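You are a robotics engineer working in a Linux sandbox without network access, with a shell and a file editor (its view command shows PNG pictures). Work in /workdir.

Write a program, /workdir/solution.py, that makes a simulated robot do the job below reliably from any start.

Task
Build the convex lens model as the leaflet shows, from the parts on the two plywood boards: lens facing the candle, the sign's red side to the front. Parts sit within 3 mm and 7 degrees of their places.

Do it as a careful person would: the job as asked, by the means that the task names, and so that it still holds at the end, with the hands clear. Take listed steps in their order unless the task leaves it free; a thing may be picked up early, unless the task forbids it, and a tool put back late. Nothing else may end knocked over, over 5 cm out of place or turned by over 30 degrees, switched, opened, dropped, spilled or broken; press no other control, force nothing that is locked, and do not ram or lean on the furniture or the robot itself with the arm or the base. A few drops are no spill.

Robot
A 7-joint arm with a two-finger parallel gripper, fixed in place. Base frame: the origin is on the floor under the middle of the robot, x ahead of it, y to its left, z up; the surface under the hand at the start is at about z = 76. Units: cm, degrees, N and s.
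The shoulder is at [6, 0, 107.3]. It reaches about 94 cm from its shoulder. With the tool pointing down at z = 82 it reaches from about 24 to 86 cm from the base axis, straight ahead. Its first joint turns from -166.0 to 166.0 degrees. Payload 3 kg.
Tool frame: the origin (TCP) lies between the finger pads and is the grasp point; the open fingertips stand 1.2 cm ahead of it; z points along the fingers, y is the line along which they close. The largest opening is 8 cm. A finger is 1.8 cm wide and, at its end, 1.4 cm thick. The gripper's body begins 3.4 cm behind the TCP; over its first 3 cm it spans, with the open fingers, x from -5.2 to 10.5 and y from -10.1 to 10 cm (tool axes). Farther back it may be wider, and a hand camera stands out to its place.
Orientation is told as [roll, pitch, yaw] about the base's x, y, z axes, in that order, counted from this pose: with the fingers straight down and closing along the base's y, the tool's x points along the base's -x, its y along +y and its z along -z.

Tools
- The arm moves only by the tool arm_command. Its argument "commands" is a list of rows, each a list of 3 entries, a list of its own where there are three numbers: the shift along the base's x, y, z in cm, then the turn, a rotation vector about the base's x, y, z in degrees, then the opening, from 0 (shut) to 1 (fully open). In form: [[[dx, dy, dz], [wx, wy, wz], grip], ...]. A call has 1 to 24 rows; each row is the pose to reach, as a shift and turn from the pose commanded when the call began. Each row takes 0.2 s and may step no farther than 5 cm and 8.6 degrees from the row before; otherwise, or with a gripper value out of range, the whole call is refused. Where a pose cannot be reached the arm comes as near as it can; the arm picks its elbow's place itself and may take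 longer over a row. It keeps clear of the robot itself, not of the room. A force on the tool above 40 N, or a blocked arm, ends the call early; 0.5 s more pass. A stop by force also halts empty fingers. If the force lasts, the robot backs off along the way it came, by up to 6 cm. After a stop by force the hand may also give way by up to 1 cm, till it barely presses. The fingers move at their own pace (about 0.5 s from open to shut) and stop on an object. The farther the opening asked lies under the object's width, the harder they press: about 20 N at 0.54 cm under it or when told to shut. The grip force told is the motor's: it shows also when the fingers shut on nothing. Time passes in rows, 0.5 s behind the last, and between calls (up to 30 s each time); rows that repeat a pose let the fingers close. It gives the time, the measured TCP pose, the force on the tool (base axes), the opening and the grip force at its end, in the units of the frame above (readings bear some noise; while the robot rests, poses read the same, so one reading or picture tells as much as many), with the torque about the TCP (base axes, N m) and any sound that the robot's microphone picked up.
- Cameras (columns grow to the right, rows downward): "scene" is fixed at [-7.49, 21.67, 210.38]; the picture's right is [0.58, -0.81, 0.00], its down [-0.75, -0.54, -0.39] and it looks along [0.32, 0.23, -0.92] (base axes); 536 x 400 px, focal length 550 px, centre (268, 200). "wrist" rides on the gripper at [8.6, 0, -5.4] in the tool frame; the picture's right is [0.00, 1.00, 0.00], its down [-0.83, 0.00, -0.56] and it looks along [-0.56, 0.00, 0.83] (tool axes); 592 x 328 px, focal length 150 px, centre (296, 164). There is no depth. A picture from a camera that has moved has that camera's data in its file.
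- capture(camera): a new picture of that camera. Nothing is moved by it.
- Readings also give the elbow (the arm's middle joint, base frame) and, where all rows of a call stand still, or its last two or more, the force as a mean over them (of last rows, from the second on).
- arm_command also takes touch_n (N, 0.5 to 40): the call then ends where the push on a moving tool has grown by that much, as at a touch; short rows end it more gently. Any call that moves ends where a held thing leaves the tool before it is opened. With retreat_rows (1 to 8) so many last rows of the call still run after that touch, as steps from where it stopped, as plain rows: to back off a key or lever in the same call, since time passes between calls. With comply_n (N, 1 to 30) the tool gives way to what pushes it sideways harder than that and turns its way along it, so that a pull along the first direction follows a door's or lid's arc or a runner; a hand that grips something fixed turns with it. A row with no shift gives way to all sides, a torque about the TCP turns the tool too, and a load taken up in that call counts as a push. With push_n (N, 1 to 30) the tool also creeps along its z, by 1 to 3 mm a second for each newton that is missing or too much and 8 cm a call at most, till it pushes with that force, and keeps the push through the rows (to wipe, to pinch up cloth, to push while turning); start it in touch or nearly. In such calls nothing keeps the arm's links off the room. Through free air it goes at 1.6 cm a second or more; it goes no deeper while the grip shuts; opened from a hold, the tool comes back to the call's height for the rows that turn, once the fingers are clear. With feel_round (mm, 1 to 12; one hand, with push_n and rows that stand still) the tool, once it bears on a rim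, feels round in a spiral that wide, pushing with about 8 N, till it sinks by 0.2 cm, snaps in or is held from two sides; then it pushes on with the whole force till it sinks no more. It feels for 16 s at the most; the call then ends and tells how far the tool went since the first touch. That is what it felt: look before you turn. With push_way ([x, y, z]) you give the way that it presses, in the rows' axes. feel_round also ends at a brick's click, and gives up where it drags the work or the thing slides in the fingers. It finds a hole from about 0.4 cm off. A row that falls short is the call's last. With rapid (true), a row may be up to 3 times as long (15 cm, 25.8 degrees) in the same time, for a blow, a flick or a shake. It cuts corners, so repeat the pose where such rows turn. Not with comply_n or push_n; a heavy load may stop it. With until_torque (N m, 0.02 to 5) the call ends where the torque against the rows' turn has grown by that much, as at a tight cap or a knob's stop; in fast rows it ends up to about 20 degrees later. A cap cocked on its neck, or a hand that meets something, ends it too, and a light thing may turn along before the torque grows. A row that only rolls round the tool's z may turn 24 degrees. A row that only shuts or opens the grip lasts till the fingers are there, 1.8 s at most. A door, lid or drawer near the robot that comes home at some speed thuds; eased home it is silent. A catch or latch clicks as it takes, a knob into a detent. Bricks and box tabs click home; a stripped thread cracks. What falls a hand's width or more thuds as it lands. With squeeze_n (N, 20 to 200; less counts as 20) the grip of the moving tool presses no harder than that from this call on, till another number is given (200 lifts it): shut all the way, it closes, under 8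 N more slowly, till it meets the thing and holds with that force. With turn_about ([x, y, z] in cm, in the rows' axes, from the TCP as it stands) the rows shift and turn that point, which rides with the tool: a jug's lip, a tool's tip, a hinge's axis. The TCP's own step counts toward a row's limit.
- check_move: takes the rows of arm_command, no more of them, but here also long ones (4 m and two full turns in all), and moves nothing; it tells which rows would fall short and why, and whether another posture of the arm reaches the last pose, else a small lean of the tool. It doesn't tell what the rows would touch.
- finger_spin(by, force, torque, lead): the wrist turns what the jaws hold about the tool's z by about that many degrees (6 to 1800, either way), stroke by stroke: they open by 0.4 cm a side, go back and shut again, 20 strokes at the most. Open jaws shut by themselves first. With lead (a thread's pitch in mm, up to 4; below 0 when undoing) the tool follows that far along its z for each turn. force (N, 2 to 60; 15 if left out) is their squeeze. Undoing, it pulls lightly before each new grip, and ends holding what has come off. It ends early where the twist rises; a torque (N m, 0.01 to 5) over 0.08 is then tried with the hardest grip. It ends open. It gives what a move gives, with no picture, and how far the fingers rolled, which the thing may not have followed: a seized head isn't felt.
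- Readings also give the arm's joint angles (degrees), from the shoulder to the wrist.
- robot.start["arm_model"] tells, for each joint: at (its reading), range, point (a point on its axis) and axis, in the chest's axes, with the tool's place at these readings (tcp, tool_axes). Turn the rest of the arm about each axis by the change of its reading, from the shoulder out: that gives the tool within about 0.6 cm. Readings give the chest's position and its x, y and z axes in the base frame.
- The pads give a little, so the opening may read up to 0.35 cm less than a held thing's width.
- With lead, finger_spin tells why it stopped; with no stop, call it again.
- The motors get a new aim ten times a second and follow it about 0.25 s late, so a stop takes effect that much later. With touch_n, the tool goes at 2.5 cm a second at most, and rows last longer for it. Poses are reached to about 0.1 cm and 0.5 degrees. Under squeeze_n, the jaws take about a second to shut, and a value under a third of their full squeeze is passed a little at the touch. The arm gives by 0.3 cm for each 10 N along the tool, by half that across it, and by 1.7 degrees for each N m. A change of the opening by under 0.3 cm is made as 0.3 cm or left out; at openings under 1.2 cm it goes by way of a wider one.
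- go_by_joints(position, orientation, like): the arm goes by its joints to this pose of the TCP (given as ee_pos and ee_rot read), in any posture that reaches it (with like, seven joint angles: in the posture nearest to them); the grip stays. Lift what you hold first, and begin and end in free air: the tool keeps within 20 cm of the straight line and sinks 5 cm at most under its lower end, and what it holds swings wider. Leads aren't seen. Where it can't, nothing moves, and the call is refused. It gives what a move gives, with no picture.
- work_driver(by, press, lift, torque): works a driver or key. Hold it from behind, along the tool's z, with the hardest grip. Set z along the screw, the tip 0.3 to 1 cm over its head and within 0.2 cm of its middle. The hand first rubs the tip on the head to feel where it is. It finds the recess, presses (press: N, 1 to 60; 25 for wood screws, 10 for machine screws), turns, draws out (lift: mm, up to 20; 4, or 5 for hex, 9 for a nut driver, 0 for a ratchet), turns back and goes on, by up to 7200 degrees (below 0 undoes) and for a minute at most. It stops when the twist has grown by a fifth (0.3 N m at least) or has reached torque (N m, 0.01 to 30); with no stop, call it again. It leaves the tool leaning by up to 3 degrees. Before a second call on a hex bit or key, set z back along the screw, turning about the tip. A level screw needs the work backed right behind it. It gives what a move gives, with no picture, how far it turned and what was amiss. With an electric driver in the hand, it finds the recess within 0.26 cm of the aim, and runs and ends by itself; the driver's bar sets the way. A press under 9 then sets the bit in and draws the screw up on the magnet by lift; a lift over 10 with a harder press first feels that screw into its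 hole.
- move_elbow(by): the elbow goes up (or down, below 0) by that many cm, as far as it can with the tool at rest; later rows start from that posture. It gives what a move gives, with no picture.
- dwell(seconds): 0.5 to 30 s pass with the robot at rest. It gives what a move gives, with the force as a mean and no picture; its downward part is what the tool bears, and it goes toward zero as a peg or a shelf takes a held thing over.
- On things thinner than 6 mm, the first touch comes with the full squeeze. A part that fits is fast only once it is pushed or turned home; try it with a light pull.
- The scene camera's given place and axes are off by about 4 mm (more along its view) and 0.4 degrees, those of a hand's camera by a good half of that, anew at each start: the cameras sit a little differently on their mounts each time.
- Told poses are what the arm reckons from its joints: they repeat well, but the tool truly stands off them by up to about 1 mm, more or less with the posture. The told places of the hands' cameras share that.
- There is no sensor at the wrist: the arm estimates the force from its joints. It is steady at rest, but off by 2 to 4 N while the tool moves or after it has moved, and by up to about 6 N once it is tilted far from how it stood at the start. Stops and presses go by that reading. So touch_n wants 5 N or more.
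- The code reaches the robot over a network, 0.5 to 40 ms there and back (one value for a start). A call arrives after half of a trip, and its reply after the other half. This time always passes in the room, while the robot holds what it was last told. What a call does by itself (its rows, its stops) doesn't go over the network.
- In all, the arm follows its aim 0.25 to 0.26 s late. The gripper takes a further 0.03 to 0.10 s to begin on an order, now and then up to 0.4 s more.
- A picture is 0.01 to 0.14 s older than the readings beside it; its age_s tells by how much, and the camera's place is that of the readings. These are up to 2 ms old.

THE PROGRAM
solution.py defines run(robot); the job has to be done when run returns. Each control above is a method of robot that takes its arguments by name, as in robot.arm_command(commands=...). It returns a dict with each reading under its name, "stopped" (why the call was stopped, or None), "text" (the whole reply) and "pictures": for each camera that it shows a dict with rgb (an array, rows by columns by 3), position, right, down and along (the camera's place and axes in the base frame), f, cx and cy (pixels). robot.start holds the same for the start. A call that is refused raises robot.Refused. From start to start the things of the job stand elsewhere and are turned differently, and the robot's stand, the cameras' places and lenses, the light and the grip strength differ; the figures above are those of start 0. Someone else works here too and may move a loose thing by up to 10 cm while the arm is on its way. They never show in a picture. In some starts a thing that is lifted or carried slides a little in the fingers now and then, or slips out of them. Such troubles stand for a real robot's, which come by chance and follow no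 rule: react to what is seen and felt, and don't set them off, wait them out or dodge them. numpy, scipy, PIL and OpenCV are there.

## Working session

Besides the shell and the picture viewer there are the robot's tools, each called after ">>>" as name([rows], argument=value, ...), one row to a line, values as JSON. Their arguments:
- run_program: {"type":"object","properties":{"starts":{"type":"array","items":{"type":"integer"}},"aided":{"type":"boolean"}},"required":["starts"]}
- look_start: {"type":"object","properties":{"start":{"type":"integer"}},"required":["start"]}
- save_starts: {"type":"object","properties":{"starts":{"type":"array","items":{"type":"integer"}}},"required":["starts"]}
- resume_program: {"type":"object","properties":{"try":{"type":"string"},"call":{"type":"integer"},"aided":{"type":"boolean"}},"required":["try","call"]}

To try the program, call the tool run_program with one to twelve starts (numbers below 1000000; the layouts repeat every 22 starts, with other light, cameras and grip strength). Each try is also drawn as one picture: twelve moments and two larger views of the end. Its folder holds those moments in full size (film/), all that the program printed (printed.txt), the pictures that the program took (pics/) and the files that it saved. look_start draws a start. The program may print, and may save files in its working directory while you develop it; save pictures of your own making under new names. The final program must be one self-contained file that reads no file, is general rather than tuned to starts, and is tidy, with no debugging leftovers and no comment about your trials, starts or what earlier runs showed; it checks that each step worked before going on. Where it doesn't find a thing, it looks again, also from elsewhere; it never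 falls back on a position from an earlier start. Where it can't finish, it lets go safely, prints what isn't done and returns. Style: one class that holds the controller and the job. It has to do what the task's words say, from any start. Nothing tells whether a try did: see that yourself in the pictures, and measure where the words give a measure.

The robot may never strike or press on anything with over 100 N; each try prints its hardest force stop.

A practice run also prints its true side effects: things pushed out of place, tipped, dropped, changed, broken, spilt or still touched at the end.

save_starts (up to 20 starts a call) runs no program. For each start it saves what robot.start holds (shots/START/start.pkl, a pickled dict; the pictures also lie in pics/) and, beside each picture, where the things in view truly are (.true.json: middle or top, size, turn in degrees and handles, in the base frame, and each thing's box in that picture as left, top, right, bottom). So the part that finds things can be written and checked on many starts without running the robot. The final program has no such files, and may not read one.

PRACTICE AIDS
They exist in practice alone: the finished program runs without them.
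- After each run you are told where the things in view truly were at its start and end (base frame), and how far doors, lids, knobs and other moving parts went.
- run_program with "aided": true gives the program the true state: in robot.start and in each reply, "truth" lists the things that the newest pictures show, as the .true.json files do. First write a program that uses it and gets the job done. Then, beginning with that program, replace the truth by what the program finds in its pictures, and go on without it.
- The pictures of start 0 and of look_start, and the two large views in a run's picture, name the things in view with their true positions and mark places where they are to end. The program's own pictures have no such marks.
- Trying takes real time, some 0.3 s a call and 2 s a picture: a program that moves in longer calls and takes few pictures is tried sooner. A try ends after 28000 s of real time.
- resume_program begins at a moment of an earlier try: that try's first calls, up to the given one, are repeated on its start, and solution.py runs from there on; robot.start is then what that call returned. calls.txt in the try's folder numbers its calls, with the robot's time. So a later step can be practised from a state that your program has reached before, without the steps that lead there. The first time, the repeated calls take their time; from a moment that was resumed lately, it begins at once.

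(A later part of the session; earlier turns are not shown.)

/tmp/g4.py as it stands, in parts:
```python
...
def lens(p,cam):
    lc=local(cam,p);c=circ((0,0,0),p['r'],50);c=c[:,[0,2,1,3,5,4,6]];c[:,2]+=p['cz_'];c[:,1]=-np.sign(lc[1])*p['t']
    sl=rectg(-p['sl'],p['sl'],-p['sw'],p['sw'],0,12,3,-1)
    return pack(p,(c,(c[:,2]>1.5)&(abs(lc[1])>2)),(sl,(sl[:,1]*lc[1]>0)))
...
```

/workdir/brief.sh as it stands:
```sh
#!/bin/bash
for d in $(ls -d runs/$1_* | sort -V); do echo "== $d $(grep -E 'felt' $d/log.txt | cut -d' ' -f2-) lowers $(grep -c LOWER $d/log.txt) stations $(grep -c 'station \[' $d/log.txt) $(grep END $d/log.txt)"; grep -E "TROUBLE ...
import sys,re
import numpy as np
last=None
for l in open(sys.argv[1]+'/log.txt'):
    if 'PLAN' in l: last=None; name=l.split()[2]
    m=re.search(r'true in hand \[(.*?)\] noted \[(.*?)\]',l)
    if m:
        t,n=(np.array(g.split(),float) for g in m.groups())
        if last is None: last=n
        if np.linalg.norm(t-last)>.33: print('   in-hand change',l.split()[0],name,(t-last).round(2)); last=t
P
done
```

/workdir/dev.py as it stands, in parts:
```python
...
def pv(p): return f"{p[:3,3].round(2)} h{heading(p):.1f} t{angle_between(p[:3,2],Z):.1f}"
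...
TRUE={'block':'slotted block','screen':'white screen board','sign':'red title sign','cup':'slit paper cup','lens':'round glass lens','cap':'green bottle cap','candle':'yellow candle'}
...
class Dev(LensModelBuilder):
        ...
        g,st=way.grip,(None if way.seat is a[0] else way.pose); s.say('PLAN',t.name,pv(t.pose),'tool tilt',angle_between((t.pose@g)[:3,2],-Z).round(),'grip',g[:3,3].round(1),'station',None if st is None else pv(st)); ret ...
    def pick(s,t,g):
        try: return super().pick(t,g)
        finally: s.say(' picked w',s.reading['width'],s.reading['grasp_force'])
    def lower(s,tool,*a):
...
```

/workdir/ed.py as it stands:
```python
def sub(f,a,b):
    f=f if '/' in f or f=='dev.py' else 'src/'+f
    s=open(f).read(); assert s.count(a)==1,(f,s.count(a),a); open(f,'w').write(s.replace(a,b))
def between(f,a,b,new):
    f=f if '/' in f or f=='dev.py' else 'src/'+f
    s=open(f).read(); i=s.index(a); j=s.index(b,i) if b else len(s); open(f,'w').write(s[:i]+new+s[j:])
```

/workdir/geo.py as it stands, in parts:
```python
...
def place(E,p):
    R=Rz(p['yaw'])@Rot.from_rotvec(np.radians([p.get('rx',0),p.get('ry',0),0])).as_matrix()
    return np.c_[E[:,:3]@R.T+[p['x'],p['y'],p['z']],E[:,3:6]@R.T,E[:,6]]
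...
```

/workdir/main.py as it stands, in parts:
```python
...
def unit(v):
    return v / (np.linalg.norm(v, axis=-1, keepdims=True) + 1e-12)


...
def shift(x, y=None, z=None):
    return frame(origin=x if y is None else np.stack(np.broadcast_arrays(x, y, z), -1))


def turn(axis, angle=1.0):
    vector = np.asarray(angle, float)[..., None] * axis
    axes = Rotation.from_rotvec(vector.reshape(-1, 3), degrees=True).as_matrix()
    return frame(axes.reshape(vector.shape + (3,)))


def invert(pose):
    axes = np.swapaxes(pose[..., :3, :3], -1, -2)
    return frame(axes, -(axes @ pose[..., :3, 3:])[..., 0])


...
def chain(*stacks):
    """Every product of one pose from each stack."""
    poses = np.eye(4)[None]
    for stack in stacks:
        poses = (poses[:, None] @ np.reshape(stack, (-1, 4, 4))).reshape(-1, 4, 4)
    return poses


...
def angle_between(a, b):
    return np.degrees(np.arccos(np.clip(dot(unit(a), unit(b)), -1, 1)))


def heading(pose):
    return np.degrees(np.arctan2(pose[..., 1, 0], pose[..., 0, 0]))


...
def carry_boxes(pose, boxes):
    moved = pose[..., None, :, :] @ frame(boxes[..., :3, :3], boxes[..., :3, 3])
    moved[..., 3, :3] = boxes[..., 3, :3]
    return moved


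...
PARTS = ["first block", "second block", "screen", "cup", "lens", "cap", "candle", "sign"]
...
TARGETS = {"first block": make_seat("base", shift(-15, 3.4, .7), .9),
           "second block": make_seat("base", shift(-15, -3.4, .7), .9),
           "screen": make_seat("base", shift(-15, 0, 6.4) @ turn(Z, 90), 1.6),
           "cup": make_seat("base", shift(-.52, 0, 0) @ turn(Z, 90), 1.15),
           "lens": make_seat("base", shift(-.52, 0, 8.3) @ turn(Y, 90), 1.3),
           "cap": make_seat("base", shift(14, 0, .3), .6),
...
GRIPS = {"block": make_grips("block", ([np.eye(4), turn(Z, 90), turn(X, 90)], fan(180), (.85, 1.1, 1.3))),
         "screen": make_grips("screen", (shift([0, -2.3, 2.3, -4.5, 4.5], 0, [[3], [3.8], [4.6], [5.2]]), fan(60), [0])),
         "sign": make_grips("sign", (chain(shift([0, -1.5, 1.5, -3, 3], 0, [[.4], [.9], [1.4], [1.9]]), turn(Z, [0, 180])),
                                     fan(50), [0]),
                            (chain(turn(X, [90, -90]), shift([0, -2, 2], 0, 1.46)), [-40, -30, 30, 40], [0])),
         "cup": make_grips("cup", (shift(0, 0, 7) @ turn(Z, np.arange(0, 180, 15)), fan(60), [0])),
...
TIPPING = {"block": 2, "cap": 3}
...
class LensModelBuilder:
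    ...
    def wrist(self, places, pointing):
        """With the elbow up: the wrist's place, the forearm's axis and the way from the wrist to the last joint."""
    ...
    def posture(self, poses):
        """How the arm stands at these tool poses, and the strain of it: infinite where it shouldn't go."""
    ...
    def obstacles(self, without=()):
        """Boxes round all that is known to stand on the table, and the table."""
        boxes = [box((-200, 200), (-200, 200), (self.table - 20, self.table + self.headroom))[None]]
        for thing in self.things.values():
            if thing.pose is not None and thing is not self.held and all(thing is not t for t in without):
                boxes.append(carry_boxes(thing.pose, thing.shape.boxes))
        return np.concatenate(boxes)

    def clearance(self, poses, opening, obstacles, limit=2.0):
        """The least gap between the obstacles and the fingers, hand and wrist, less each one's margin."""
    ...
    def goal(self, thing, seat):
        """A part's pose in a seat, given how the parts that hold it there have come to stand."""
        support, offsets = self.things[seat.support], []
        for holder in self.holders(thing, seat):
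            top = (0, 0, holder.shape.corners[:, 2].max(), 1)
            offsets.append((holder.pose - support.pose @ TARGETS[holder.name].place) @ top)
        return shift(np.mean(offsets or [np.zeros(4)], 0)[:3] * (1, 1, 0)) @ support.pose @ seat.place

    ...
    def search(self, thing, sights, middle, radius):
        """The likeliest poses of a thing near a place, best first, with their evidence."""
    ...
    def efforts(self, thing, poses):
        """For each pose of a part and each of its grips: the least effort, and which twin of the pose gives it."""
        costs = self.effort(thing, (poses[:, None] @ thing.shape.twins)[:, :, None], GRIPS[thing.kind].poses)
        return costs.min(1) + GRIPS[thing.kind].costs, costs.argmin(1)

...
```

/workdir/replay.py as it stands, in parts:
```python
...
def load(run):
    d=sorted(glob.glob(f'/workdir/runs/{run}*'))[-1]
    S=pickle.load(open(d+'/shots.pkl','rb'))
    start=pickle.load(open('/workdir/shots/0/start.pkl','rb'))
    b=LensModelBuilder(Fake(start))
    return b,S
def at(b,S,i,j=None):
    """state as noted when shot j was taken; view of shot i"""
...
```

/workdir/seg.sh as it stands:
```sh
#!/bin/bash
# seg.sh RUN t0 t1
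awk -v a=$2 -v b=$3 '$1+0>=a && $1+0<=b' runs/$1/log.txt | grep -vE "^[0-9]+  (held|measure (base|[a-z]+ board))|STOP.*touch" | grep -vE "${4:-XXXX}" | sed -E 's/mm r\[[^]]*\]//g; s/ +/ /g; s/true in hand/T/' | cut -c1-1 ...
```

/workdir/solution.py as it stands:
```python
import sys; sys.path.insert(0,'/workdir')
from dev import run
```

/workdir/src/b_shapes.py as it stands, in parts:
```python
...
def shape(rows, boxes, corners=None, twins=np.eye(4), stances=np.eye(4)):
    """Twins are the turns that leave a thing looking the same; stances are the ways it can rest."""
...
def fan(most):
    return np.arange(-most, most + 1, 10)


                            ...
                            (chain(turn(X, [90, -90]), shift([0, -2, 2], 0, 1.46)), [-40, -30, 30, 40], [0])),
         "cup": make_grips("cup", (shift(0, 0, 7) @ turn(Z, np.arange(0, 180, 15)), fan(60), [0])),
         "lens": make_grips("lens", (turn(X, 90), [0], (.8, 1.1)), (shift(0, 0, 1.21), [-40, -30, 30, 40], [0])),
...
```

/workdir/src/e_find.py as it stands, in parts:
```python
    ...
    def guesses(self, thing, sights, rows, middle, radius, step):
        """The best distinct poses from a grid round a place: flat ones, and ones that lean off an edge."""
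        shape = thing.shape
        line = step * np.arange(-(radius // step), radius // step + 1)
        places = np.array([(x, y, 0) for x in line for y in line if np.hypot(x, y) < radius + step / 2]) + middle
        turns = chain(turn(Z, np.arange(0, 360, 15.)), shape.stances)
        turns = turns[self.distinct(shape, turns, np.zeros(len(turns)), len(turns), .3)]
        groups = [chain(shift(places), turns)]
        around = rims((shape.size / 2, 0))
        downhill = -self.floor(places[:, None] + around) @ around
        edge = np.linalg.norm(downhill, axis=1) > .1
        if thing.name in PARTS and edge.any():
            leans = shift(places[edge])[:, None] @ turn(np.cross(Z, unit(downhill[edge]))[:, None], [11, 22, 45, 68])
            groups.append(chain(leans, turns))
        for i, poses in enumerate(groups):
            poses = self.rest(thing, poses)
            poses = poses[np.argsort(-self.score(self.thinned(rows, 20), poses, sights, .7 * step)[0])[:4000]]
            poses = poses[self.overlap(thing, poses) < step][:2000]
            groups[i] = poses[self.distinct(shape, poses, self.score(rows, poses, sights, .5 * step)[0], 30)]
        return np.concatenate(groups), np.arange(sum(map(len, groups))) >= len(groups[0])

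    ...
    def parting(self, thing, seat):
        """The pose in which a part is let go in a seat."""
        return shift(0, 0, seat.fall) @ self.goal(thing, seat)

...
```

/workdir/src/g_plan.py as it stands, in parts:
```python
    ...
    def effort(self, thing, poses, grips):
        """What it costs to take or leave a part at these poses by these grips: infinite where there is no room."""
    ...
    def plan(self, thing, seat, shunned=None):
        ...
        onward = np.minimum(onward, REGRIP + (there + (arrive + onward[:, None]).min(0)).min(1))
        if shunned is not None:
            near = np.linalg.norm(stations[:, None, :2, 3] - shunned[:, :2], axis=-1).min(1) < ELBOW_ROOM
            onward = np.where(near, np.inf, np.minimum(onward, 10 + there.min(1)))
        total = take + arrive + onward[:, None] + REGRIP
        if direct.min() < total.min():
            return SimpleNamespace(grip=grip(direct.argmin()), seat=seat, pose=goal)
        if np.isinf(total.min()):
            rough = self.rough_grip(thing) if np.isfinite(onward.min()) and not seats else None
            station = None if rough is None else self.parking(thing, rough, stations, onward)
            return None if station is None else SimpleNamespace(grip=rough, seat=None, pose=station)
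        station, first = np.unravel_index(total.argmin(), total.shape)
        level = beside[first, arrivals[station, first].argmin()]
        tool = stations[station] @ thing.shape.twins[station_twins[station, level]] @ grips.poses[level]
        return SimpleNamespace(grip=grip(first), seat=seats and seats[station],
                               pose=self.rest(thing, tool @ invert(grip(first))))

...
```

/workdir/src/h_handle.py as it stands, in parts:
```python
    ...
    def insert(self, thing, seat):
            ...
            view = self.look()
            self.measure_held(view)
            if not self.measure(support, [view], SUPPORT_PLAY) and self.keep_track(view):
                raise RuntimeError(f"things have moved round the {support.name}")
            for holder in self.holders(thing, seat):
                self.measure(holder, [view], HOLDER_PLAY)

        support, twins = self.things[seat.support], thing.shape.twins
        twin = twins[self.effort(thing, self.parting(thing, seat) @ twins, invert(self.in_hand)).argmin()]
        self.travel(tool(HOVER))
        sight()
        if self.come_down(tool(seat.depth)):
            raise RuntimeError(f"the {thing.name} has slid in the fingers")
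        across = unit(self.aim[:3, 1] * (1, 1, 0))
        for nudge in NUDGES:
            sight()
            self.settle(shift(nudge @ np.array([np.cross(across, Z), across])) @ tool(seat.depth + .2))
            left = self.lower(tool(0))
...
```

View /workdir/v/a.png

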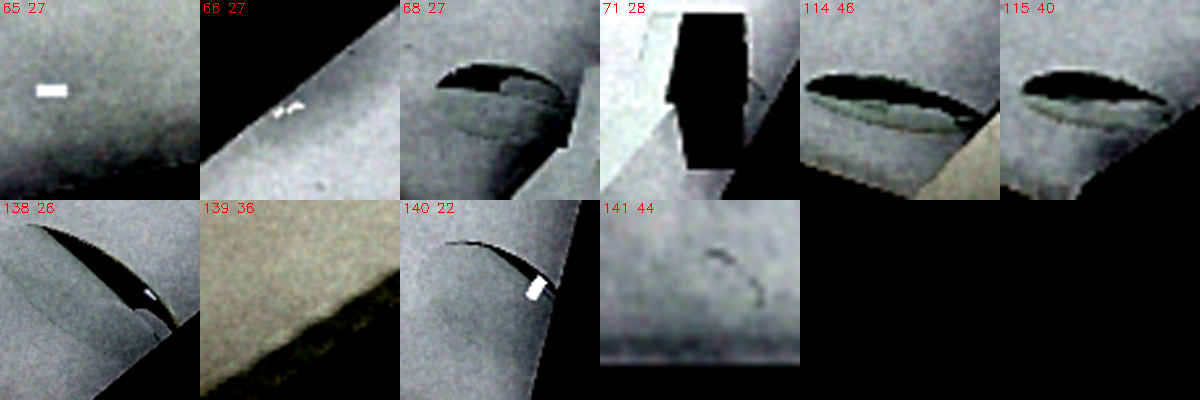

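```bash
cd /workdir; python3 - <<'E'
from ed import *
sub('b_shapes.py','turn(Z, np.arange(0, 180, 15)), fan(60), [0])','turn(Z, np.arange(0, 180, 15)), fan(90), [0])')
sub('g_plan.py','np.isfinite(onward.min()) and not seats else None','np.isfinite(onward.min()) and thing.kind in TIPPING else None')
sub('e_find.py','''        turns = chain(turn(Z, np.arange(0, 360, 15.)), shape.stances)
''','''        glass = thing.name == "lens"
        turns = chain(turn(Z, np.arange(0, 360, 15.)), shape.stances[glass:])
''')
sub('e_find.py','''turn(np.cross(Z, unit(downhill[edge]))[:, None], [11, 22, 45, 68])''','''turn(np.cross(Z, unit(downhill[edge]))[:, None],
                                                        [11, 22] if glass else [11, 22, 45, 68])''')
sub('h_handle.py','''        twin = twins[self.effort(thing, self.parting(thing, seat) @ twins, invert(self.in_hand)).argmin()]
''','''        tools = self.parting(thing, seat) @ twins @ invert(self.in_hand)
        costs = self.effort(thing, self.parting(thing, seat) @ twins, invert(self.in_hand))
        twin = twins[(np.minimum(costs, 50) + np.minimum(self.posture(tools).strain, 50)
                      + angle_between(tools[:, :3, 2], -Z) / 1000).argmin()]
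''')
sub('dev.py','''    def pick(s,t,g):
''','''    def pick(s,t,g):
        g=invert(t.pose)@shift(0,0,s.hook.get('slide',{}).get(t.name,0))@t.pose@g
''')
E
./build.sh; cat > hooks.json <<'E'
{"2":{"drop":{"lens":0.1},"slide":{"sign":0.6}},"5":{"drop":{"candle":0.5,"cup":0.5}}}
E
```

```text
(no output)
```

>>> run_program(starts=[2,5,6,12,15,17,18], aided=true)

```text
start 2: the program ran to its end; ended at 874 s after 425 calls; force stops 0; side effects: none; picture: runs/029_start2/film.png
truly, at the start (base frame, cm): lens model base middle [35.9, 62.4, 77.8], turned -42.0 degrees; slotted block middle [-3.4, 82.9, 77.2], turned -105.0 degrees; slotted block middle [8.8, 72.5, 79.2], turned -45.0 degrees; white screen board middle [14.4, 83.0, 82.1], turned -45.0 degrees; red title sign middle [10.6, 79.2, 78.9], turned -45.0 degrees; slit paper cup middle [58.2, 44.0, 81.4], turned 40.0 degrees; round glass lens middle [51.5, 39.0, 78.9], turned -140.0 degrees; green bottle cap middle [51.2, 32.7, 78.5], turned 170.0 degrees; yellow candle middle [56.9, 31.7, 80.0], turned 130.0 degrees
truly, at the end (base frame, cm): lens model base middle [35.9, 62.4, 77.8], turned -42.0 degrees; slotted block middle [22.5, 70.0, 79.1], turned 139.0 degrees; slotted block middle [27.1, 75.0, 79.1], turned -42.0 degrees; white screen board middle [25.0, 72.7, 84.8], turned -132.0 degrees; red title sign middle [10.6, 79.2, 78.9], turned -45.0 degrees; slit paper cup middle [35.6, 62.8, 82.2], turned 47.0 degrees; round glass lens middle [54.6, 36.1, 78.0], turned 140.0 degrees; green bottle cap middle [51.2, 32.7, 78.5], turned 170.0 degrees; yellow candle middle [56.9, 31.7, 80.0], turned 130.0 degrees
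truly, parts that move: lighter trigger slides from 0 (shut) to 8 (open) mm: -0 at the start, -0 to -0 on the way, -0 at the end; matchbox tray slides from 0 (shut) to 98 (open) mm: 0 at the start, 0 to 0 on the way, 0 at the end
Not in place: lens, cap, candle, sign

start 5: the program ran to its end; ended at 675 s after 247 calls; force stops 0; side effects: none; picture: runs/029_start5/film.png
truly, at the start (base frame, cm): lens model base middle [29.9, 62.5, 77.8], turned -48.0 degrees; slotted block middle [-6.2, 76.0, 79.2], turned -4.0 degrees; slotted block middle [6.1, 72.8, 79.2], turned -166.0 degrees; white screen board middle [6.5, 84.0, 82.1], turned -40.0 degrees; red title sign middle [3.0, 79.9, 78.9], turned -40.0 degrees; slit paper cup middle [56.5, 32.9, 81.4], turned -38.0 degrees; round glass lens middle [42.4, 30.8, 78.9], turned -140.0 degrees; green bottle cap middle [37.9, 32.2, 78.5], turned 5.0 degrees; yellow candle middle [47.6, 23.5, 80.0], turned 130.0 degrees; lens parts board middle [48.3, 30.5, 76.8], turned -50.0 degrees
truly, at the end (base frame, cm): lens model base middle [29.9, 62.5, 77.8], turned -48.0 degrees; slotted block middle [17.3, 71.4, 79.1], turned -49.0 degrees; slotted block middle [22.4, 75.9, 79.1], turned 131.0 degrees; white screen board middle [19.9, 73.9, 84.8], turned -139.0 degrees; red title sign middle [3.1, 79.9, 78.9], turned -40.0 degrees; slit paper cup middle [56.2, 46.6, 79.0], turned -130.0 degrees; round glass lens middle [42.4, 30.8, 78.9], turned -140.0 degrees; green bottle cap middle [37.9, 32.2, 78.5], turned 5.0 degrees; yellow candle middle [47.6, 23.5, 80.0], turned 130.0 degrees
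truly, parts that move: lighter trigger slides from 0 (shut) to 8 (open) mm: -0 at the start, -0 to -0 on the way, -0 at the end
Not in place: cup, lens, cap, candle, sign

start 6: the program ran to its end; ended at 711 s after 325 calls; force stops 0; side effects: none; picture: runs/029_start6/film.png
truly, at the start (base frame, cm): lens model base middle [40.7, 49.6, 77.8], turned 161.0 degrees; slotted block middle [22.3, 69.8, 79.2], turned -108.0 degrees; slotted block middle [10.5, 70.8, 79.2], turned -20.0 degrees; white screen board middle [20.1, 80.7, 82.1], turned -45.0 degrees; red title sign middle [16.3, 77.0, 78.9], turned -45.0 degrees; slit paper cup middle [66.6, 34.5, 81.4], turned 40.0 degrees; round glass lens middle [59.8, 29.5, 78.9], turned -140.0 degrees; green bottle cap middle [61.7, 25.0, 78.5], turned 166.0 degrees; yellow candle middle [65.1, 22.2, 80.0], turned 130.0 degrees
truly, at the end (base frame, cm): lens model base middle [40.7, 49.6, 77.8], turned 161.0 degrees; slotted block middle [53.8, 41.5, 79.1], turned -20.0 degrees; slotted block middle [56.0, 48.0, 79.1], turned -20.0 degrees; white screen board middle [55.0, 44.8, 84.8], turned -109.0 degrees; red title sign middle [36.1, 56.4, 79.8], turned 161.0 degrees; slit paper cup middle [41.2, 49.4, 82.2], turned 71.0 degrees; round glass lens middle [41.3, 49.5, 86.7], turned 71.0 degrees; green bottle cap middle [27.5, 54.2, 78.7], turned 101.0 degrees; yellow candle middle [27.5, 54.3, 81.7], turned 135.0 degrees
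truly, parts that move: lighter trigger slides from 0 (shut) to 8 (open) mm: -0 at the start, -0 to -0 on the way, -0 at the end; matchbox tray slides from 0 (shut) to 98 (open) mm: 0 at the start, 0 to 0 on the way, 0 at the end
The model is built.

start 12: the program ran to its end; ended at 776 s after 348 calls; force stops 0; side effects: none; picture: runs/029_start12/film.png
truly, at the start (base frame, cm): lens model base middle [28.8, 51.6, 77.8], turned -44.0 degrees; slotted block middle [7.5, 65.7, 77.2], turned -37.0 degrees; slotted block middle [-0.3, 66.6, 79.2], turned -53.0 degrees; white screen board middle [4.7, 81.1, 82.1], turned -44.0 degrees; red title sign middle [1.0, 77.3, 78.9], turned -44.0 degrees; slit paper cup middle [50.7, 37.4, 81.4], turned 17.0 degrees; round glass lens middle [42.5, 27.3, 78.9], turned -129.0 degrees; green bottle cap middle [34.9, 24.0, 77.5], turned 137.0 degrees; yellow candle middle [49.0, 21.1, 80.0], turned 141.0 degrees; lens parts board middle [48.4, 28.1, 76.8], turned -39.0 degrees
truly, at the end (base frame, cm): lens model base middle [28.8, 51.5, 77.8], turned -44.0 degrees; slotted block middle [20.5, 64.5, 79.1], turned -45.0 degrees; slotted block middle [15.7, 59.6, 79.1], turned -45.0 degrees; white screen board middle [18.1, 62.1, 84.8], turned -135.0 degrees; red title sign middle [30.0, 43.4, 79.8], turned -44.0 degrees; slit paper cup middle [28.6, 51.9, 82.2], turned 46.0 degrees; round glass lens middle [28.5, 51.8, 86.7], turned 45.0 degrees; green bottle cap middle [38.9, 41.7, 78.7], turned -7.0 degrees; yellow candle middle [38.9, 41.7, 81.7], turned -159.0 degrees
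truly, parts that move: lighter trigger slides from 0 (shut) to 8 (open) mm: -0 at the start, -0 to -0 on the way, -0 at the end; matchbox tray slides from 0 (shut) to 98 (open) mm: 0 at the start, 0 to 0 on the way, 0 at the end
The model is built.

start 15: the program ran to its end; ended at 796 s after 378 calls; force stops 0; side effects: none; picture: runs/029_start15/film.png
truly, at the start (base frame, cm): lens model base middle [40.5, 56.9, 77.8], turned -44.0 degrees; slotted block middle [8.9, 79.5, 79.2], turned -112.0 degrees; slotted block middle [18.4, 68.9, 79.2], turned -168.0 degrees; white screen board middle [20.1, 79.5, 82.1], turned -43.0 degrees; red title sign middle [16.5, 75.6, 78.9], turned -43.0 degrees; slit paper cup middle [61.5, 42.9, 81.4], turned 133.0 degrees; round glass lens middle [55.6, 32.5, 78.9], turned -133.0 degrees; green bottle cap middle [75.0, 34.5, 77.7], turned 81.0 degrees; yellow candle middle [61.8, 25.9, 80.0], turned 137.0 degrees; lens parts board middle [61.5, 32.9, 76.8], turned -43.0 degrees
truly, at the end (base frame, cm): lens model base middle [40.5, 56.9, 77.8], turned -44.0 degrees; slotted block middle [27.4, 65.0, 79.1], turned -43.0 degrees; slotted block middle [32.1, 69.8, 79.1], turned 137.0 degrees; white screen board middle [29.9, 67.5, 84.8], turned -134.0 degrees; red title sign middle [41.6, 48.7, 79.8], turned -44.0 degrees; slit paper cup middle [40.0, 57.4, 82.2], turned 46.0 degrees; round glass lens middle [40.0, 57.4, 86.7], turned 46.0 degrees; green bottle cap middle [50.5, 47.1, 78.7], turned -29.0 degrees; yellow candle middle [50.5, 47.1, 81.7], turned 51.0 degrees
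truly, parts that move: lighter trigger slides from 0 (shut) to 8 (open) mm: -0 at the start, -0 to -0 on the way, -0 at the end
The model is built.

start 17: the program ran to its end; ended at 732 s after 327 calls; force stops 0; side effects: none; picture: runs/029_start17/film.png
truly, at the start (base frame, cm): lens model base middle [24.2, 48.6, 77.8], turned 149.0 degrees; slotted block middle [-6.7, 67.9, 77.2], turned 106.0 degrees; slotted block middle [1.2, 74.1, 79.2], turned 85.0 degrees; white screen board middle [8.5, 79.0, 82.1], turned -43.0 degrees; red title sign middle [4.9, 75.1, 78.9], turned -43.0 degrees; slit paper cup middle [49.1, 36.3, 81.4], turned -139.0 degrees; round glass lens middle [43.1, 28.7, 78.9], turned -136.0 degrees; green bottle cap middle [59.5, 27.7, 78.5], turned 52.0 degrees; yellow candle middle [48.9, 21.7, 80.0], turned 134.0 degrees; screen parts board middle [4.5, 74.8, 76.8], turned -43.0 degrees
truly, at the end (base frame, cm): lens model base middle [24.2, 48.6, 77.8], turned 149.0 degrees; slotted block middle [35.4, 38.0, 79.1], turned -30.0 degrees; slotted block middle [38.8, 43.8, 79.1], turned 150.0 degrees; white screen board middle [37.1, 41.0, 84.8], turned -120.0 degrees; red title sign middle [21.1, 56.3, 79.8], turned 149.0 degrees; slit paper cup middle [24.7, 48.4, 82.2], turned -121.0 degrees; round glass lens middle [24.7, 48.3, 86.7], turned 60.0 degrees; green bottle cap middle [12.2, 55.8, 78.7], turned 52.0 degrees; yellow candle middle [12.2, 55.8, 81.7], turned 71.0 degrees
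truly, parts that move: lighter trigger slides from 0 (shut) to 8 (open) mm: -0 at the start, -0 to -0 on the way, -0 at the end; matchbox tray slides from 0 (shut) to 98 (open) mm: 0 at the start, 0 to 0 on the way, 0 at the end
The model is built.

start 18: the program ran to its end; ended at 803 s after 366 calls; force stops 0; side effects: none; picture: runs/029_start18/film.png
truly, at the start (base frame, cm): lens model base middle [44.3, 60.6, 77.8], turned -59.0 degrees; slotted block middle [7.5, 80.2, 79.2], turned -61.0 degrees; slotted block middle [24.7, 74.2, 79.2], turned -27.0 degrees; white screen board middle [23.8, 83.9, 82.1], turned -44.0 degrees; red title sign middle [20.1, 80.1, 78.9], turned -44.0 degrees; slit paper cup middle [65.5, 40.8, 81.4], turned -180.0 degrees; round glass lens middle [56.7, 33.5, 78.9], turned -140.0 degrees; green bottle cap middle [75.3, 35.6, 77.6], turned 132.0 degrees; yellow candle middle [62.0, 26.2, 80.0], turned 130.0 degrees; lens parts board middle [62.6, 33.3, 76.8], turned -50.0 degrees
truly, at the end (base frame, cm): lens model base middle [44.3, 60.6, 77.8], turned -59.0 degrees; slotted block middle [33.6, 71.7, 79.1], turned -60.0 degrees; slotted block middle [39.5, 75.1, 79.1], turned -60.0 degrees; white screen board middle [36.5, 73.4, 84.8], turned -150.0 degrees; red title sign middle [43.4, 52.3, 79.8], turned -59.0 degrees; slit paper cup middle [44.0, 61.1, 82.2], turned -149.0 degrees; round glass lens middle [43.9, 61.1, 86.7], turned -149.0 degrees; green bottle cap middle [51.4, 48.6, 78.7], turned 6.0 degrees; yellow candle middle [51.4, 48.6, 81.7], turned 129.0 degrees; screen parts board middle [19.7, 79.6, 76.8], turned -44.0 degrees
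truly, parts that move: lighter trigger slides from 0 (shut) to 8 (open) mm: -0 at the start, -0 to -0 on the way, -0 at the end; matchbox tray slides from 0 (shut) to 98 (open) mm: 0 at the start, 0 to 0 on the way, 0 at the end
The model is built.
```

```bash
cd /workdir; ./brief.sh 029 4 | cut -c1-110; grep -E "DROPPED|SCOUT|TROUBLE|PLAN|INSPECT|SLIDE|sag" runs/029_start5/log.txt | cut -c1-170 | grep -A6 DROPPED;  t=$(grep DROPPED runs/029_start2/log.txt | head -1 | cut -d' ' -f1); ./seg.sh 029_start2 $t $((t+110)) screen | head -24
```

```text
== runs/029_start2 felt 78.44 seen 78.81 lowers 6 stations 2 874 END cpu 208 shots 162
481 TROUBLE emulated drop
529 TROUBLE the lens wasn't made out
556 TROUBLE the fingers didn't close on the lens as they should
581 TROUBLE the fingers didn't close on the lens as they should
== runs/029_start5 felt 78.43 seen 78.44 lowers 3 stations 0 675 END cpu 252 shots 98
334 TROUBLE emulated drop
375 PLAN cup none
375 PLAN cup none
375 TROUBLE no grip takes the cup to its place
== runs/029_start6 felt 78.44 seen 78.41 lowers 9 stations 0 711 END cpu 137 shots 103
610 INSPECT screen False [0.24 2.76] [-0.24 -0.02 -0.  ]
618 INSPECT screen False [0.26 1.36] [-0.25 -0.06  0.01]
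   in-hand change 347 cup [0.03 0.03 0.92]
== runs/029_start12 felt 78.36 seen 78.62 lowers 10 stations 2 776 END cpu 160 shots 108
269 TROUBLE the arm stopped on its way: stopped in row 23: the held thing left the tool; the commanded pose is
   in-hand change 164 first [-0.14  0.01  0.31]
   in-hand change 317 second [ 0.03 -0.05  0.42]
== runs/029_start15 felt 78.37 seen 78.42 lowers 16 stations 1 796 END cpu 136 shots 108
309 TROUBLE the screen doesn't go into its place
722 INSPECT sign False [0.56 7.18] [-0.11  0.02  0.55]
   in-hand change 294 screen [0.05 0.02 1.9 ]
   in-hand change 321 screen [ 0.33 -0.22  0.6 ]
   in-hand change 338 screen [0.04 0.36 0.18]
== runs/029_start17 felt 78.4 seen 78.24 lowers 9 stations 2 732 END cpu 148 shots 100
142 TROUBLE the first block didn't come up
   in-hand change 322 second [-0.16 -0.04  0.32]
== runs/029_start18 felt 78.4 seen 78.33 lowers 11 stations 1 803 END cpu 138 shots 108
334 INSPECT screen False [0.29 0.43] [-0.15 -0.25  0.  ]
499 INSPECT lens False [0.21 3.13] [ 0.04  0.21 -0.  ]
   in-hand change 162 first [ 0.04 -0.03  0.41]
334 DROPPED cup [46.31 49.3  82.45] h92.8 t0.4
334 TROUBLE emulated drop
343 SCOUT cup [54.44 49.9  79.57] h27.9 t97.0 true [([56.2, 46.6, 79.0], -130.0, 97)]
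375 PLAN cup none
375 PLAN cup none
375 TROUBLE no grip takes the cup to its place
399 PLAN cup none
481 DROPPED lens [51.5 38.99 86.44] h130.5 t89.2
481 TROUBLE emulated drop
492 locate lens [64, 65] 28 [23.36 32.5 76.44] h2.7 t0.0 seat0 ['0.69/1.63', '0.48/1.37']
492 SCOUT lens [23.36 32.5 76.44] h2.7 t0.0 true [([54.6, 36.1, 78.0], 140.0, 176)]
498 locate lens [66] 12 [26.75 25.85 76.45] h-6.4 t0.0 seat0 ['0.43/1.03', '0.06/1.57']
501 locate lens [66, 67] 2.5 None []
501 locate lens [67] 12 None []
509 locate lens [68, 69] 28 [52.7 27.62 78.79] h-3.2 t34.7 seat0 ['1.04/1.51', '0.52/1.28']
509 SCOUT lens [52.7 27.62 78.79] h-3.2 t34.7 true [([54.6, 36.1, 78.0], 140.0, 176)]
512 locate lens [70] 12 [51.89 35.93 79.13] h23.5 t34.9 seat0 ['0.91/1.34', '0.51/1.00']
516 locate lens [70, 71] 2.5 None []
516 locate lens [71] 12 [51.25 48.81 80.05] h17.1 t41.3 seat0 ['1.25/1.38', '1.19/1.32']
519 locate lens [71, 72] 2.5 None []
519 locate lens [72] 12 [48.02 39.17 79.09] h-8.9 t34.6 seat0 ['1.46/1.54', '1.29/1.58']
522 locate lens [72, 73] 2.5 None []
522 locate lens [73] 12 [51.68 49.75 77.88] h13.0 t45.9 seat0 ['1.38/1.50', '1.37/1.50']
526 locate lens [73, 74] 2.5 [51.74 49.37 80. ] h22.1 t40.5 seat0 ['1.04/2.87', '0.32/3.05']
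526 locate lens [74] 12 [48.24 39.1 78.87] h-23.3 t28.5 seat0 ['1.30/1.38', '1.23/1.42']
529 locate lens [74, 75] 2.5 None []
529 locate lens [75] 12 [51.26 49. 77.95] h4.3 t43.3 seat0 ['1.33/1.44', '1.32/1.47']
529 TROUBLE the lens wasn't made out
532 locate lens [76] 12 [48.12 38.99 79.14] h-13.6 t36.1 seat0 ['1.38/1.47', '1.20/1.29']
535 locate lens [76, 77] 2.5 [48.77 38.21 79.14] h-28.3 t36.0 seat0 ['1.08/3.19', '-0.01/2.51']
535 locate lens [77] 12 [54.18 46.04 79.52] h16.5 t48.3 seat0 ['1.35/1.47', '1.28/1.40']
```

```bash
cd /workdir; cp solution.py wrapper.py; cp main.py solution.py; cat > t18.py <<'E'
from replay import *
b,S=load('029_start5'); k=next(i for i,s in enumerate(S) if s['reading']['clock']>376)
at(b,S,k); t=b.things['cup']; print(pv(t.pose),t.pose[:3,2]); g=GRIPS['cup']
c,tw=b.efforts(t,np.stack([t.pose,b.goal(t,TARGETS['cup'])])); print(np.isfinite(c).sum(1))
tools=(t.pose@t.shape.twins)[:,None]@g.poses; tools=tools.reshape(-1,4,4)
sl=angle_between(tools[:,:3,2],-Z); ok=(sl<62)&(abs(tools[:,2,1])<.45); T=tools[ok]
print(ok.sum(), np.isfinite(b.posture(T).strain).sum())
for n,x in b.things.items():
    if n!='cup': print(n, b.clearance(T,6.6,carry_boxes(x.pose,x.shape.boxes)).max().round(2),end='; ')
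print(b.clearance(T,6.6,b.obstacles([t])).max())
cv2.imwrite('v/a.png',np.hstack([S[i]['shot']['rgb'][:,:,::-1] for i in (k-1,k-5)]))
E
python3 t18.py
```

```text
[54.52 49.95 79.54] h117.8 t96.9 [ 0.46 -0.88 -0.12]
[  0 114]
36 36
base 2.0; screen board 2.0; lens board 1.77; leaflet -0.68; first block 2.0; second block 2.0; screen 2.0; lens 2.0; cap 2.0; candle 2.0; sign 2.0; -0.6760761145632666
```

>>> run_program(starts=[101,207])

```text
start 101: the program ran to its end; ended at 1076 s after 484 calls; force stops 0; side effects: none; picture: runs/030_start101/film.png
truly, at the start (base frame, cm): lens model base middle [32.3, 55.4, 77.8], turned -60.0 degrees; slotted block middle [10.5, 68.2, 79.2], turned -46.0 degrees; slotted block middle [17.5, 77.4, 77.2], turned 129.0 degrees; white screen board middle [9.0, 78.8, 82.1], turned -52.0 degrees; red title sign middle [4.8, 75.6, 78.9], turned -52.0 degrees; slit paper cup middle [60.4, 32.3, 81.4], turned 13.0 degrees; round glass lens middle [46.0, 27.6, 78.9], turned -127.0 degrees; green bottle cap middle [54.0, 25.4, 78.5], turned 145.0 degrees; yellow candle middle [52.8, 21.7, 80.0], turned 143.0 degrees
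truly, at the end (base frame, cm): lens model base middle [32.3, 55.4, 77.8], turned -60.0 degrees; slotted block middle [27.8, 70.1, 79.1], turned 119.0 degrees; slotted block middle [21.9, 66.8, 79.1], turned -61.0 degrees; white screen board middle [25.0, 68.3, 84.8], turned 29.0 degrees; red title sign middle [31.2, 47.2, 79.8], turned -60.0 degrees; slit paper cup middle [32.0, 55.9, 82.2], turned 30.0 degrees; round glass lens middle [32.1, 55.9, 86.7], turned 30.0 degrees; green bottle cap middle [39.2, 43.3, 78.7], turned 147.0 degrees; yellow candle middle [39.1, 43.3, 81.7], turned -121.0 degrees
truly, parts that move: lighter trigger slides from 0 (shut) to 8 (open) mm: -0 at the start, -0 to -0 on the way, -0 at the end; matchbox tray slides from 0 (shut) to 98 (open) mm: 0 at the start, 0 to 0 on the way, 0 at the end
the fingers didn't close on the cap as they should
The model is built.

start 207: the program ran to its end; ended at 769 s after 353 calls; force stops 0; side effects: none; picture: runs/030_start207/film.png
truly, at the start (base frame, cm): lens model base middle [42.3, 53.5, 77.8], turned -46.0 degrees; slotted block middle [13.4, 82.4, 79.2], turned -73.0 degrees; slotted block middle [17.4, 67.3, 79.2], turned -41.0 degrees; white screen board middle [24.0, 82.2, 82.1], turned -53.0 degrees; red title sign middle [19.7, 79.0, 78.9], turned -53.0 degrees; slit paper cup middle [74.3, 27.0, 81.4], turned -80.0 degrees; round glass lens middle [58.8, 28.8, 78.9], turned -132.0 degrees; green bottle cap middle [55.4, 30.8, 78.5], turned 65.0 degrees; yellow candle middle [65.1, 22.3, 80.0], turned 138.0 degrees; lens parts board middle [64.7, 29.4, 76.8], turned -42.0 degrees
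truly, at the end (base frame, cm): lens model base middle [42.3, 53.5, 77.8], turned -46.0 degrees; slotted block middle [34.3, 66.6, 79.1], turned 133.0 degrees; slotted block middle [29.4, 61.9, 79.1], turned -47.0 degrees; white screen board middle [31.8, 64.3, 84.8], turned -137.0 degrees; red title sign middle [43.2, 45.2, 79.8], turned -46.0 degrees; slit paper cup middle [41.9, 53.9, 82.2], turned -136.0 degrees; round glass lens middle [42.0, 53.9, 86.7], turned 53.0 degrees; green bottle cap middle [52.0, 43.5, 78.7], turned -92.0 degrees; yellow candle middle [52.0, 43.5, 81.7], turned -155.0 degrees
truly, parts that move: lighter trigger slides from 0 (shut) to 8 (open) mm: -0 at the start, -0 to -0 on the way, -0 at the end; matchbox tray slides from 0 (shut) to 98 (open) mm: 0 at the start, 0 to 0 on the way, 0 at the end
The model is built.
```

View /workdir/v/a.png

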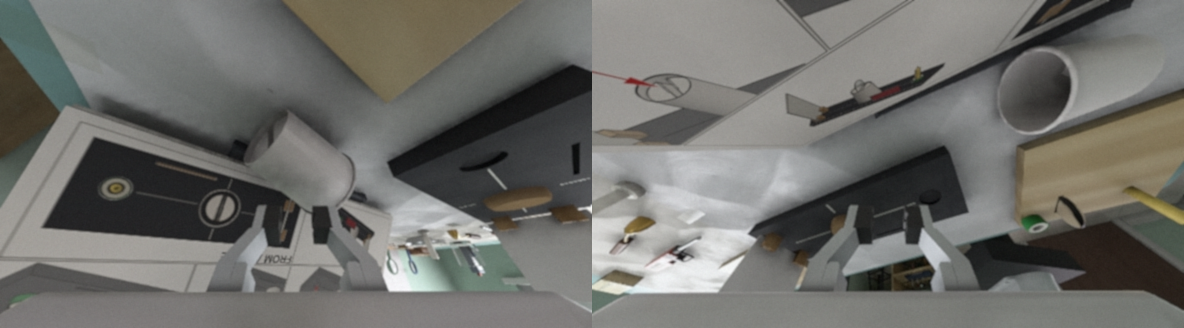

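```bash
cd /workdir; cp solution.py fallback1.py; cp wrapper.py solution.py; ls runs/030_start207 runs/030_start207/pics | tail -22 | tr '\n' ' '; python3 - <<'E'
import glob,cv2,numpy as np
f=sorted(glob.glob('/workdir/runs/030_start207/pics/*wrist.png'))[-5:-1]
ims=[cv2.imread(x) for x in f]
cv2.imwrite('/workdir/v/a.png',np.vstack([np.hstack(ims[:2]),np.hstack(ims[2:])]))
E
```

```text
364_wrist.json 364_wrist.png 369_wrist.json 369_wrist.png 372_wrist.json 372_wrist.png 375_wrist.json 375_wrist.png 382_wrist.json 382_wrist.png 384_wrist.json 384_wrist.png 386_wrist.json 386_wrist.png 388_wrist.json 388_wrist.png 391_wrist.json 391_wrist.png 393_wrist.json 393_wrist.png 395_wrist.json 395_wrist.png 
```

View /workdir/runs/030_start207/film.png

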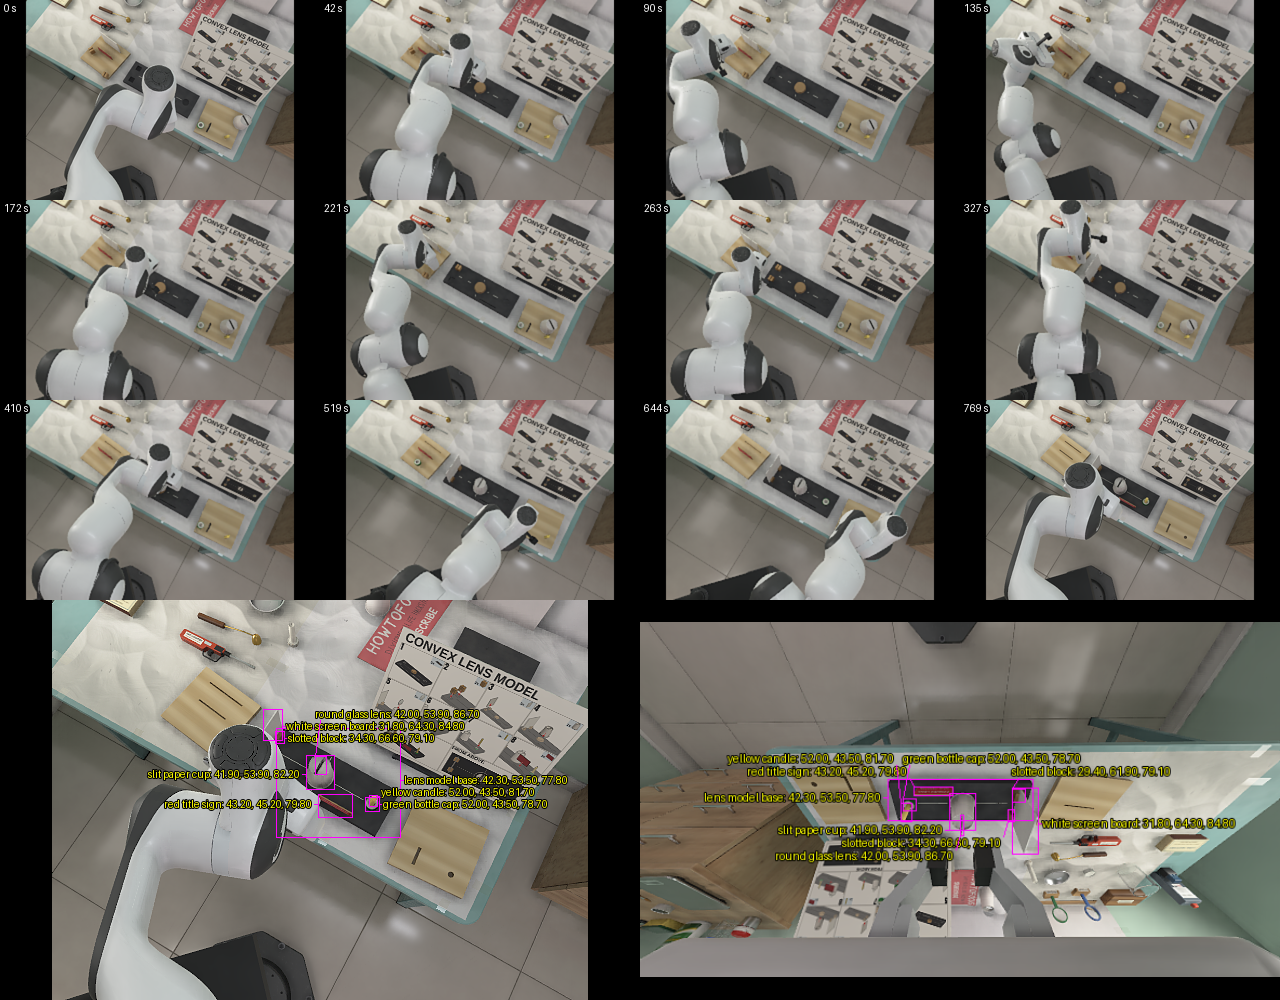

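View /workdir/v/a.png

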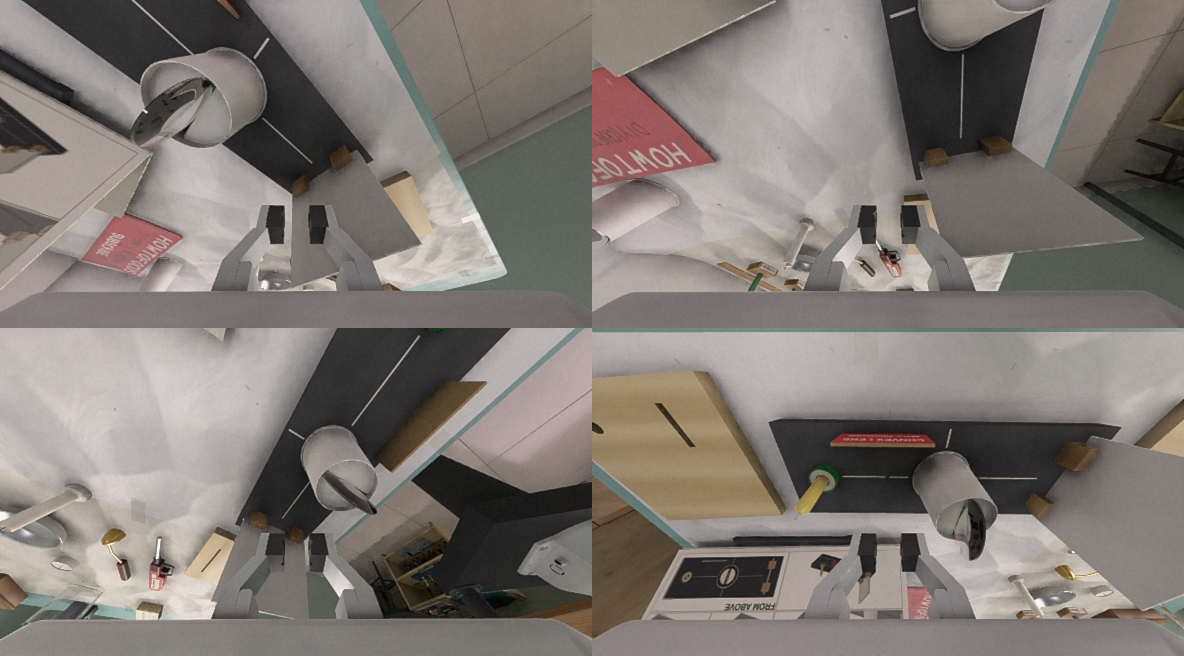

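```bash
cd /workdir; python3 - <<'E'
import pickle,glob,re
for d in sorted(glob.glob('runs/02[5679]_*')):
    T=pickle.load(open(d+'/truths.pkl','rb')); L=open(d+'/log.txt').read()
    tr=[x for c,t in T[-5:] for x in t or []]
    g=lambda n:[x for x in tr if x['name']==n][-1]
    try: l,c=g('round glass lens'),g('slit paper cup')
    except: continue
    if l['centre'][2]>86: print(d[5:],(l['yaw']-c['yaw']+90)%180-90,l['tilt'],re.findall(r'PLAN lens.*tool tilt (\S+)',L)[-1],re.findall(r'INSPECT lens \S+ \[(.*?)\]',L)[-1],end=' | ')
E
```

```text
025_start10 0.0 89 45.0 0.09 1.76 | 025_start11 -9.0 85 30.0 0.07 4.47 | 025_start12 1.0 90 8.0 0.19 1.96 | 025_start13 0.0 90 30.0 0.08 1.03 | 025_start14 -8.0 86 30.0 0.07 3.39 | 025_start15 1.0 91 45.0 0.12 1.86 | 026_start16 0.0 90 30.0 0.05 0.8  | 026_start18 1.0 91 30.0 0.18 0.24 | 026_start19 2.0 91 30.0 0.09 1.47 | 026_start20 0.0 90 30.0 0.13 0.67 | 026_start21 -1.0 89 30.0 0.11 1.84 | 027_start10 0.0 90 45.0 0.09 1.62 | 027_start12 -1.0 90 30.0 0.16 0.21 | 027_start13 4.0 93 45.0 0.15 2.06 | 027_start17 0.0 90 45.0 0.1  0.85 | 027_start6 0.0 90 30.0 0.08 0.43 | 027_start7 0.0 90 30.0 0.14 1.96 | 029_start12 -1.0 89 45.0 0.14 1.16 | 029_start15 0.0 90 30.0 0.1 1.2 | 029_start17 1.0 92 45.0 0.08 1.31 | 029_start18 0.0 90 3.0 0.17 1.7  | 029_start6 0.0 90 30.0 0.09 2.24 | 
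```

```bash
cd /workdir; ls runs/030_start101 runs/030_start101/film | tr '\n' ' '; echo; head -c 600 runs/030_start101/calls.txt; echo; cat runs/030_start101/printed.txt; ls runs/029_start6/pics | tail -3
```

```text
runs/030_start101: calls.txt film film.png pics printed.txt solution.py  runs/030_start101/film: 00_0s.png 01_39s.png 02_69s.png 03_161s.png 04_204s.png 05_253s.png 06_321s.png 07_410s.png 08_511s.png 09_707s.png 10_877s.png 11_1076s.png 
1 6.6 s arm_command
2 6.7 s capture
3 10.8 s arm_command
4 10.8 s capture
5 28.6 s arm_command
6 28.6 s capture
7 33.0 s arm_command
8 33.8 s move_elbow
9 33.8 s capture
10 39.4 s arm_command
11 40.3 s arm_command
12 40.3 s capture
13 43.2 s arm_command
14 43.3 s capture
15 48.8 s arm_command
16 50.5 s arm_command
17 54.7 s arm_command
18 56.6 s arm_command
19 63.1 s arm_command
20 64.0 s move_elbow
21 64.0 s capture
22 68.5 s arm_command
23 68.5 s capture
24 89.9 s arm_command
25 93.1 s arm_command
26 93.1 s capture
27 97.6 s arm_command
28 97.6 s capture
29 116.9 s arm_command
30 116.9 s cap
the fingers didn't close on the cap as they should
The model is built.
360_wrist.png
365_wrist.json
365_wrist.png
```

```bash
cd /workdir; echo '{}' > hooks.json; cat > verdict.py <<'E'
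import pickle,glob,re,sys,numpy as np
from dev import *
for d in sorted(sum([glob.glob(f'runs/{r}_*') for r in sys.argv[1:]],[]),key=lambda d:(d[:8],int(d.split('start')[1]))):
    T=pickle.load(open(d+'/truths.pkl','rb')); S=pickle.load(open(d+'/shots.pkl','rb')); L=open(d+'/log.txt').read()
    P=S[-1]['poses']; B=P['base']; tr=[x for c,t in T[-5:] for x in t or []]
    tb=[x for x in tr if x['name']=='lens model base']
    if not tb: print(d,'no truth'); continue
    o=np.array(tb[-1]['centre'])+(0,0,.6); out=[]
    for n in PARTS:
        k='block' if 'block' in n else n; g=TARGETS[n].place[:3,3]+(0,0,3.8*(n=='cup'))
        c=[((np.array(x['centre'])-o)@B[:3,:3]-g,x) for x in tr if x['name']==TRUE[k]]
        if not c: out.append(n[:3]+'?'); continue
        e,x=min(c[::-1],key=lambda a:round(np.linalg.norm(a[0]),0)); t=x['tilt']%90; t=min(t,90-t)
        y=(x['yaw']-heading(B)+45)%90-45 if k in('block','screen','sign','cup') else 0
        if np.linalg.norm(e)>.195 or t>3 or abs(y)>3: out.append(f"{n[:3]} {np.linalg.norm(e)*10:.1f}mm t{t} y{y:.0f}")
    ins=''.join(w[0]+w[1]+' ' for w in re.findall(r'INSPECT (\w+).*? False',L))
    print(d[5:],re.search(r'(\d+) END cpu (\d+)',L).groups(),'L',L.count('LOWER'),'|',', '.join(out),'| redo',ins,'|',[t[:34] for t in re.findall(r'TROUBLE (.*)',L)][:4],'NOT DONE'*('NOT DONE' in L),'ERROR'*('Traceback' in L))
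E
python3 verdict.py 027 029 | cut -c1-200
```

```text
027_start6 ('985', '137') L 42 | sig 5.1mm t7 y1 | redo  | ["the sign doesn't go into its place", "the sign doesn't go into its place", 'no grip takes the sign to its plac', "the sign doesn't go into 
027_start7 ('695', '103') L 10 | len 2.4mm t0 y0 | redo  | []  
027_start10 ('740', '101') L 10 |  | redo  | []  
027_start12 ('761', '103') L 11 | len 2.2mm t0 y0 | redo sc  | []  
027_start13 ('805', '119') L 13 | can 2.1mm t0 y0 | redo sc  | []  
027_start17 ('650', '92') L 10 |  | redo  | []  
029_start2 ('874', '208') L 6 | scr 2.3mm t0 y0, len 339.3mm t4 y0, cap 208.5mm t0 y0, can 238.4mm t0 y0, sig 366.2mm t0 y-3 | redo  | ['emulated drop', "the lens wasn't made out", "the fingers didn't
029_start5 ('675', '252') L 3 | scr 2.0mm t1 y-1, cup 313.9mm t7 y8, len 354.3mm t0 y0, cap 198.9mm t0 y0, can 298.0mm t0 y0, sig 375.9mm t0 y8 | redo  | ['emulated drop', 'no grip takes the cup to it
029_start6 ('711', '137') L 9 |  | redo sc sc  | []  
029_start12 ('776', '160') L 10 |  | redo  | ['the arm stopped on its way: stoppe']  
029_start15 ('796', '136') L 16 | sig 1.3mm t4 y0 | redo si  | ["the screen doesn't go into its pla"]  
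029_start17 ('732', '148') L 9 |  | redo  | ["the first block didn't come up"]  
029_start18 ('803', '138') L 11 |  | redo sc le  | []  
```

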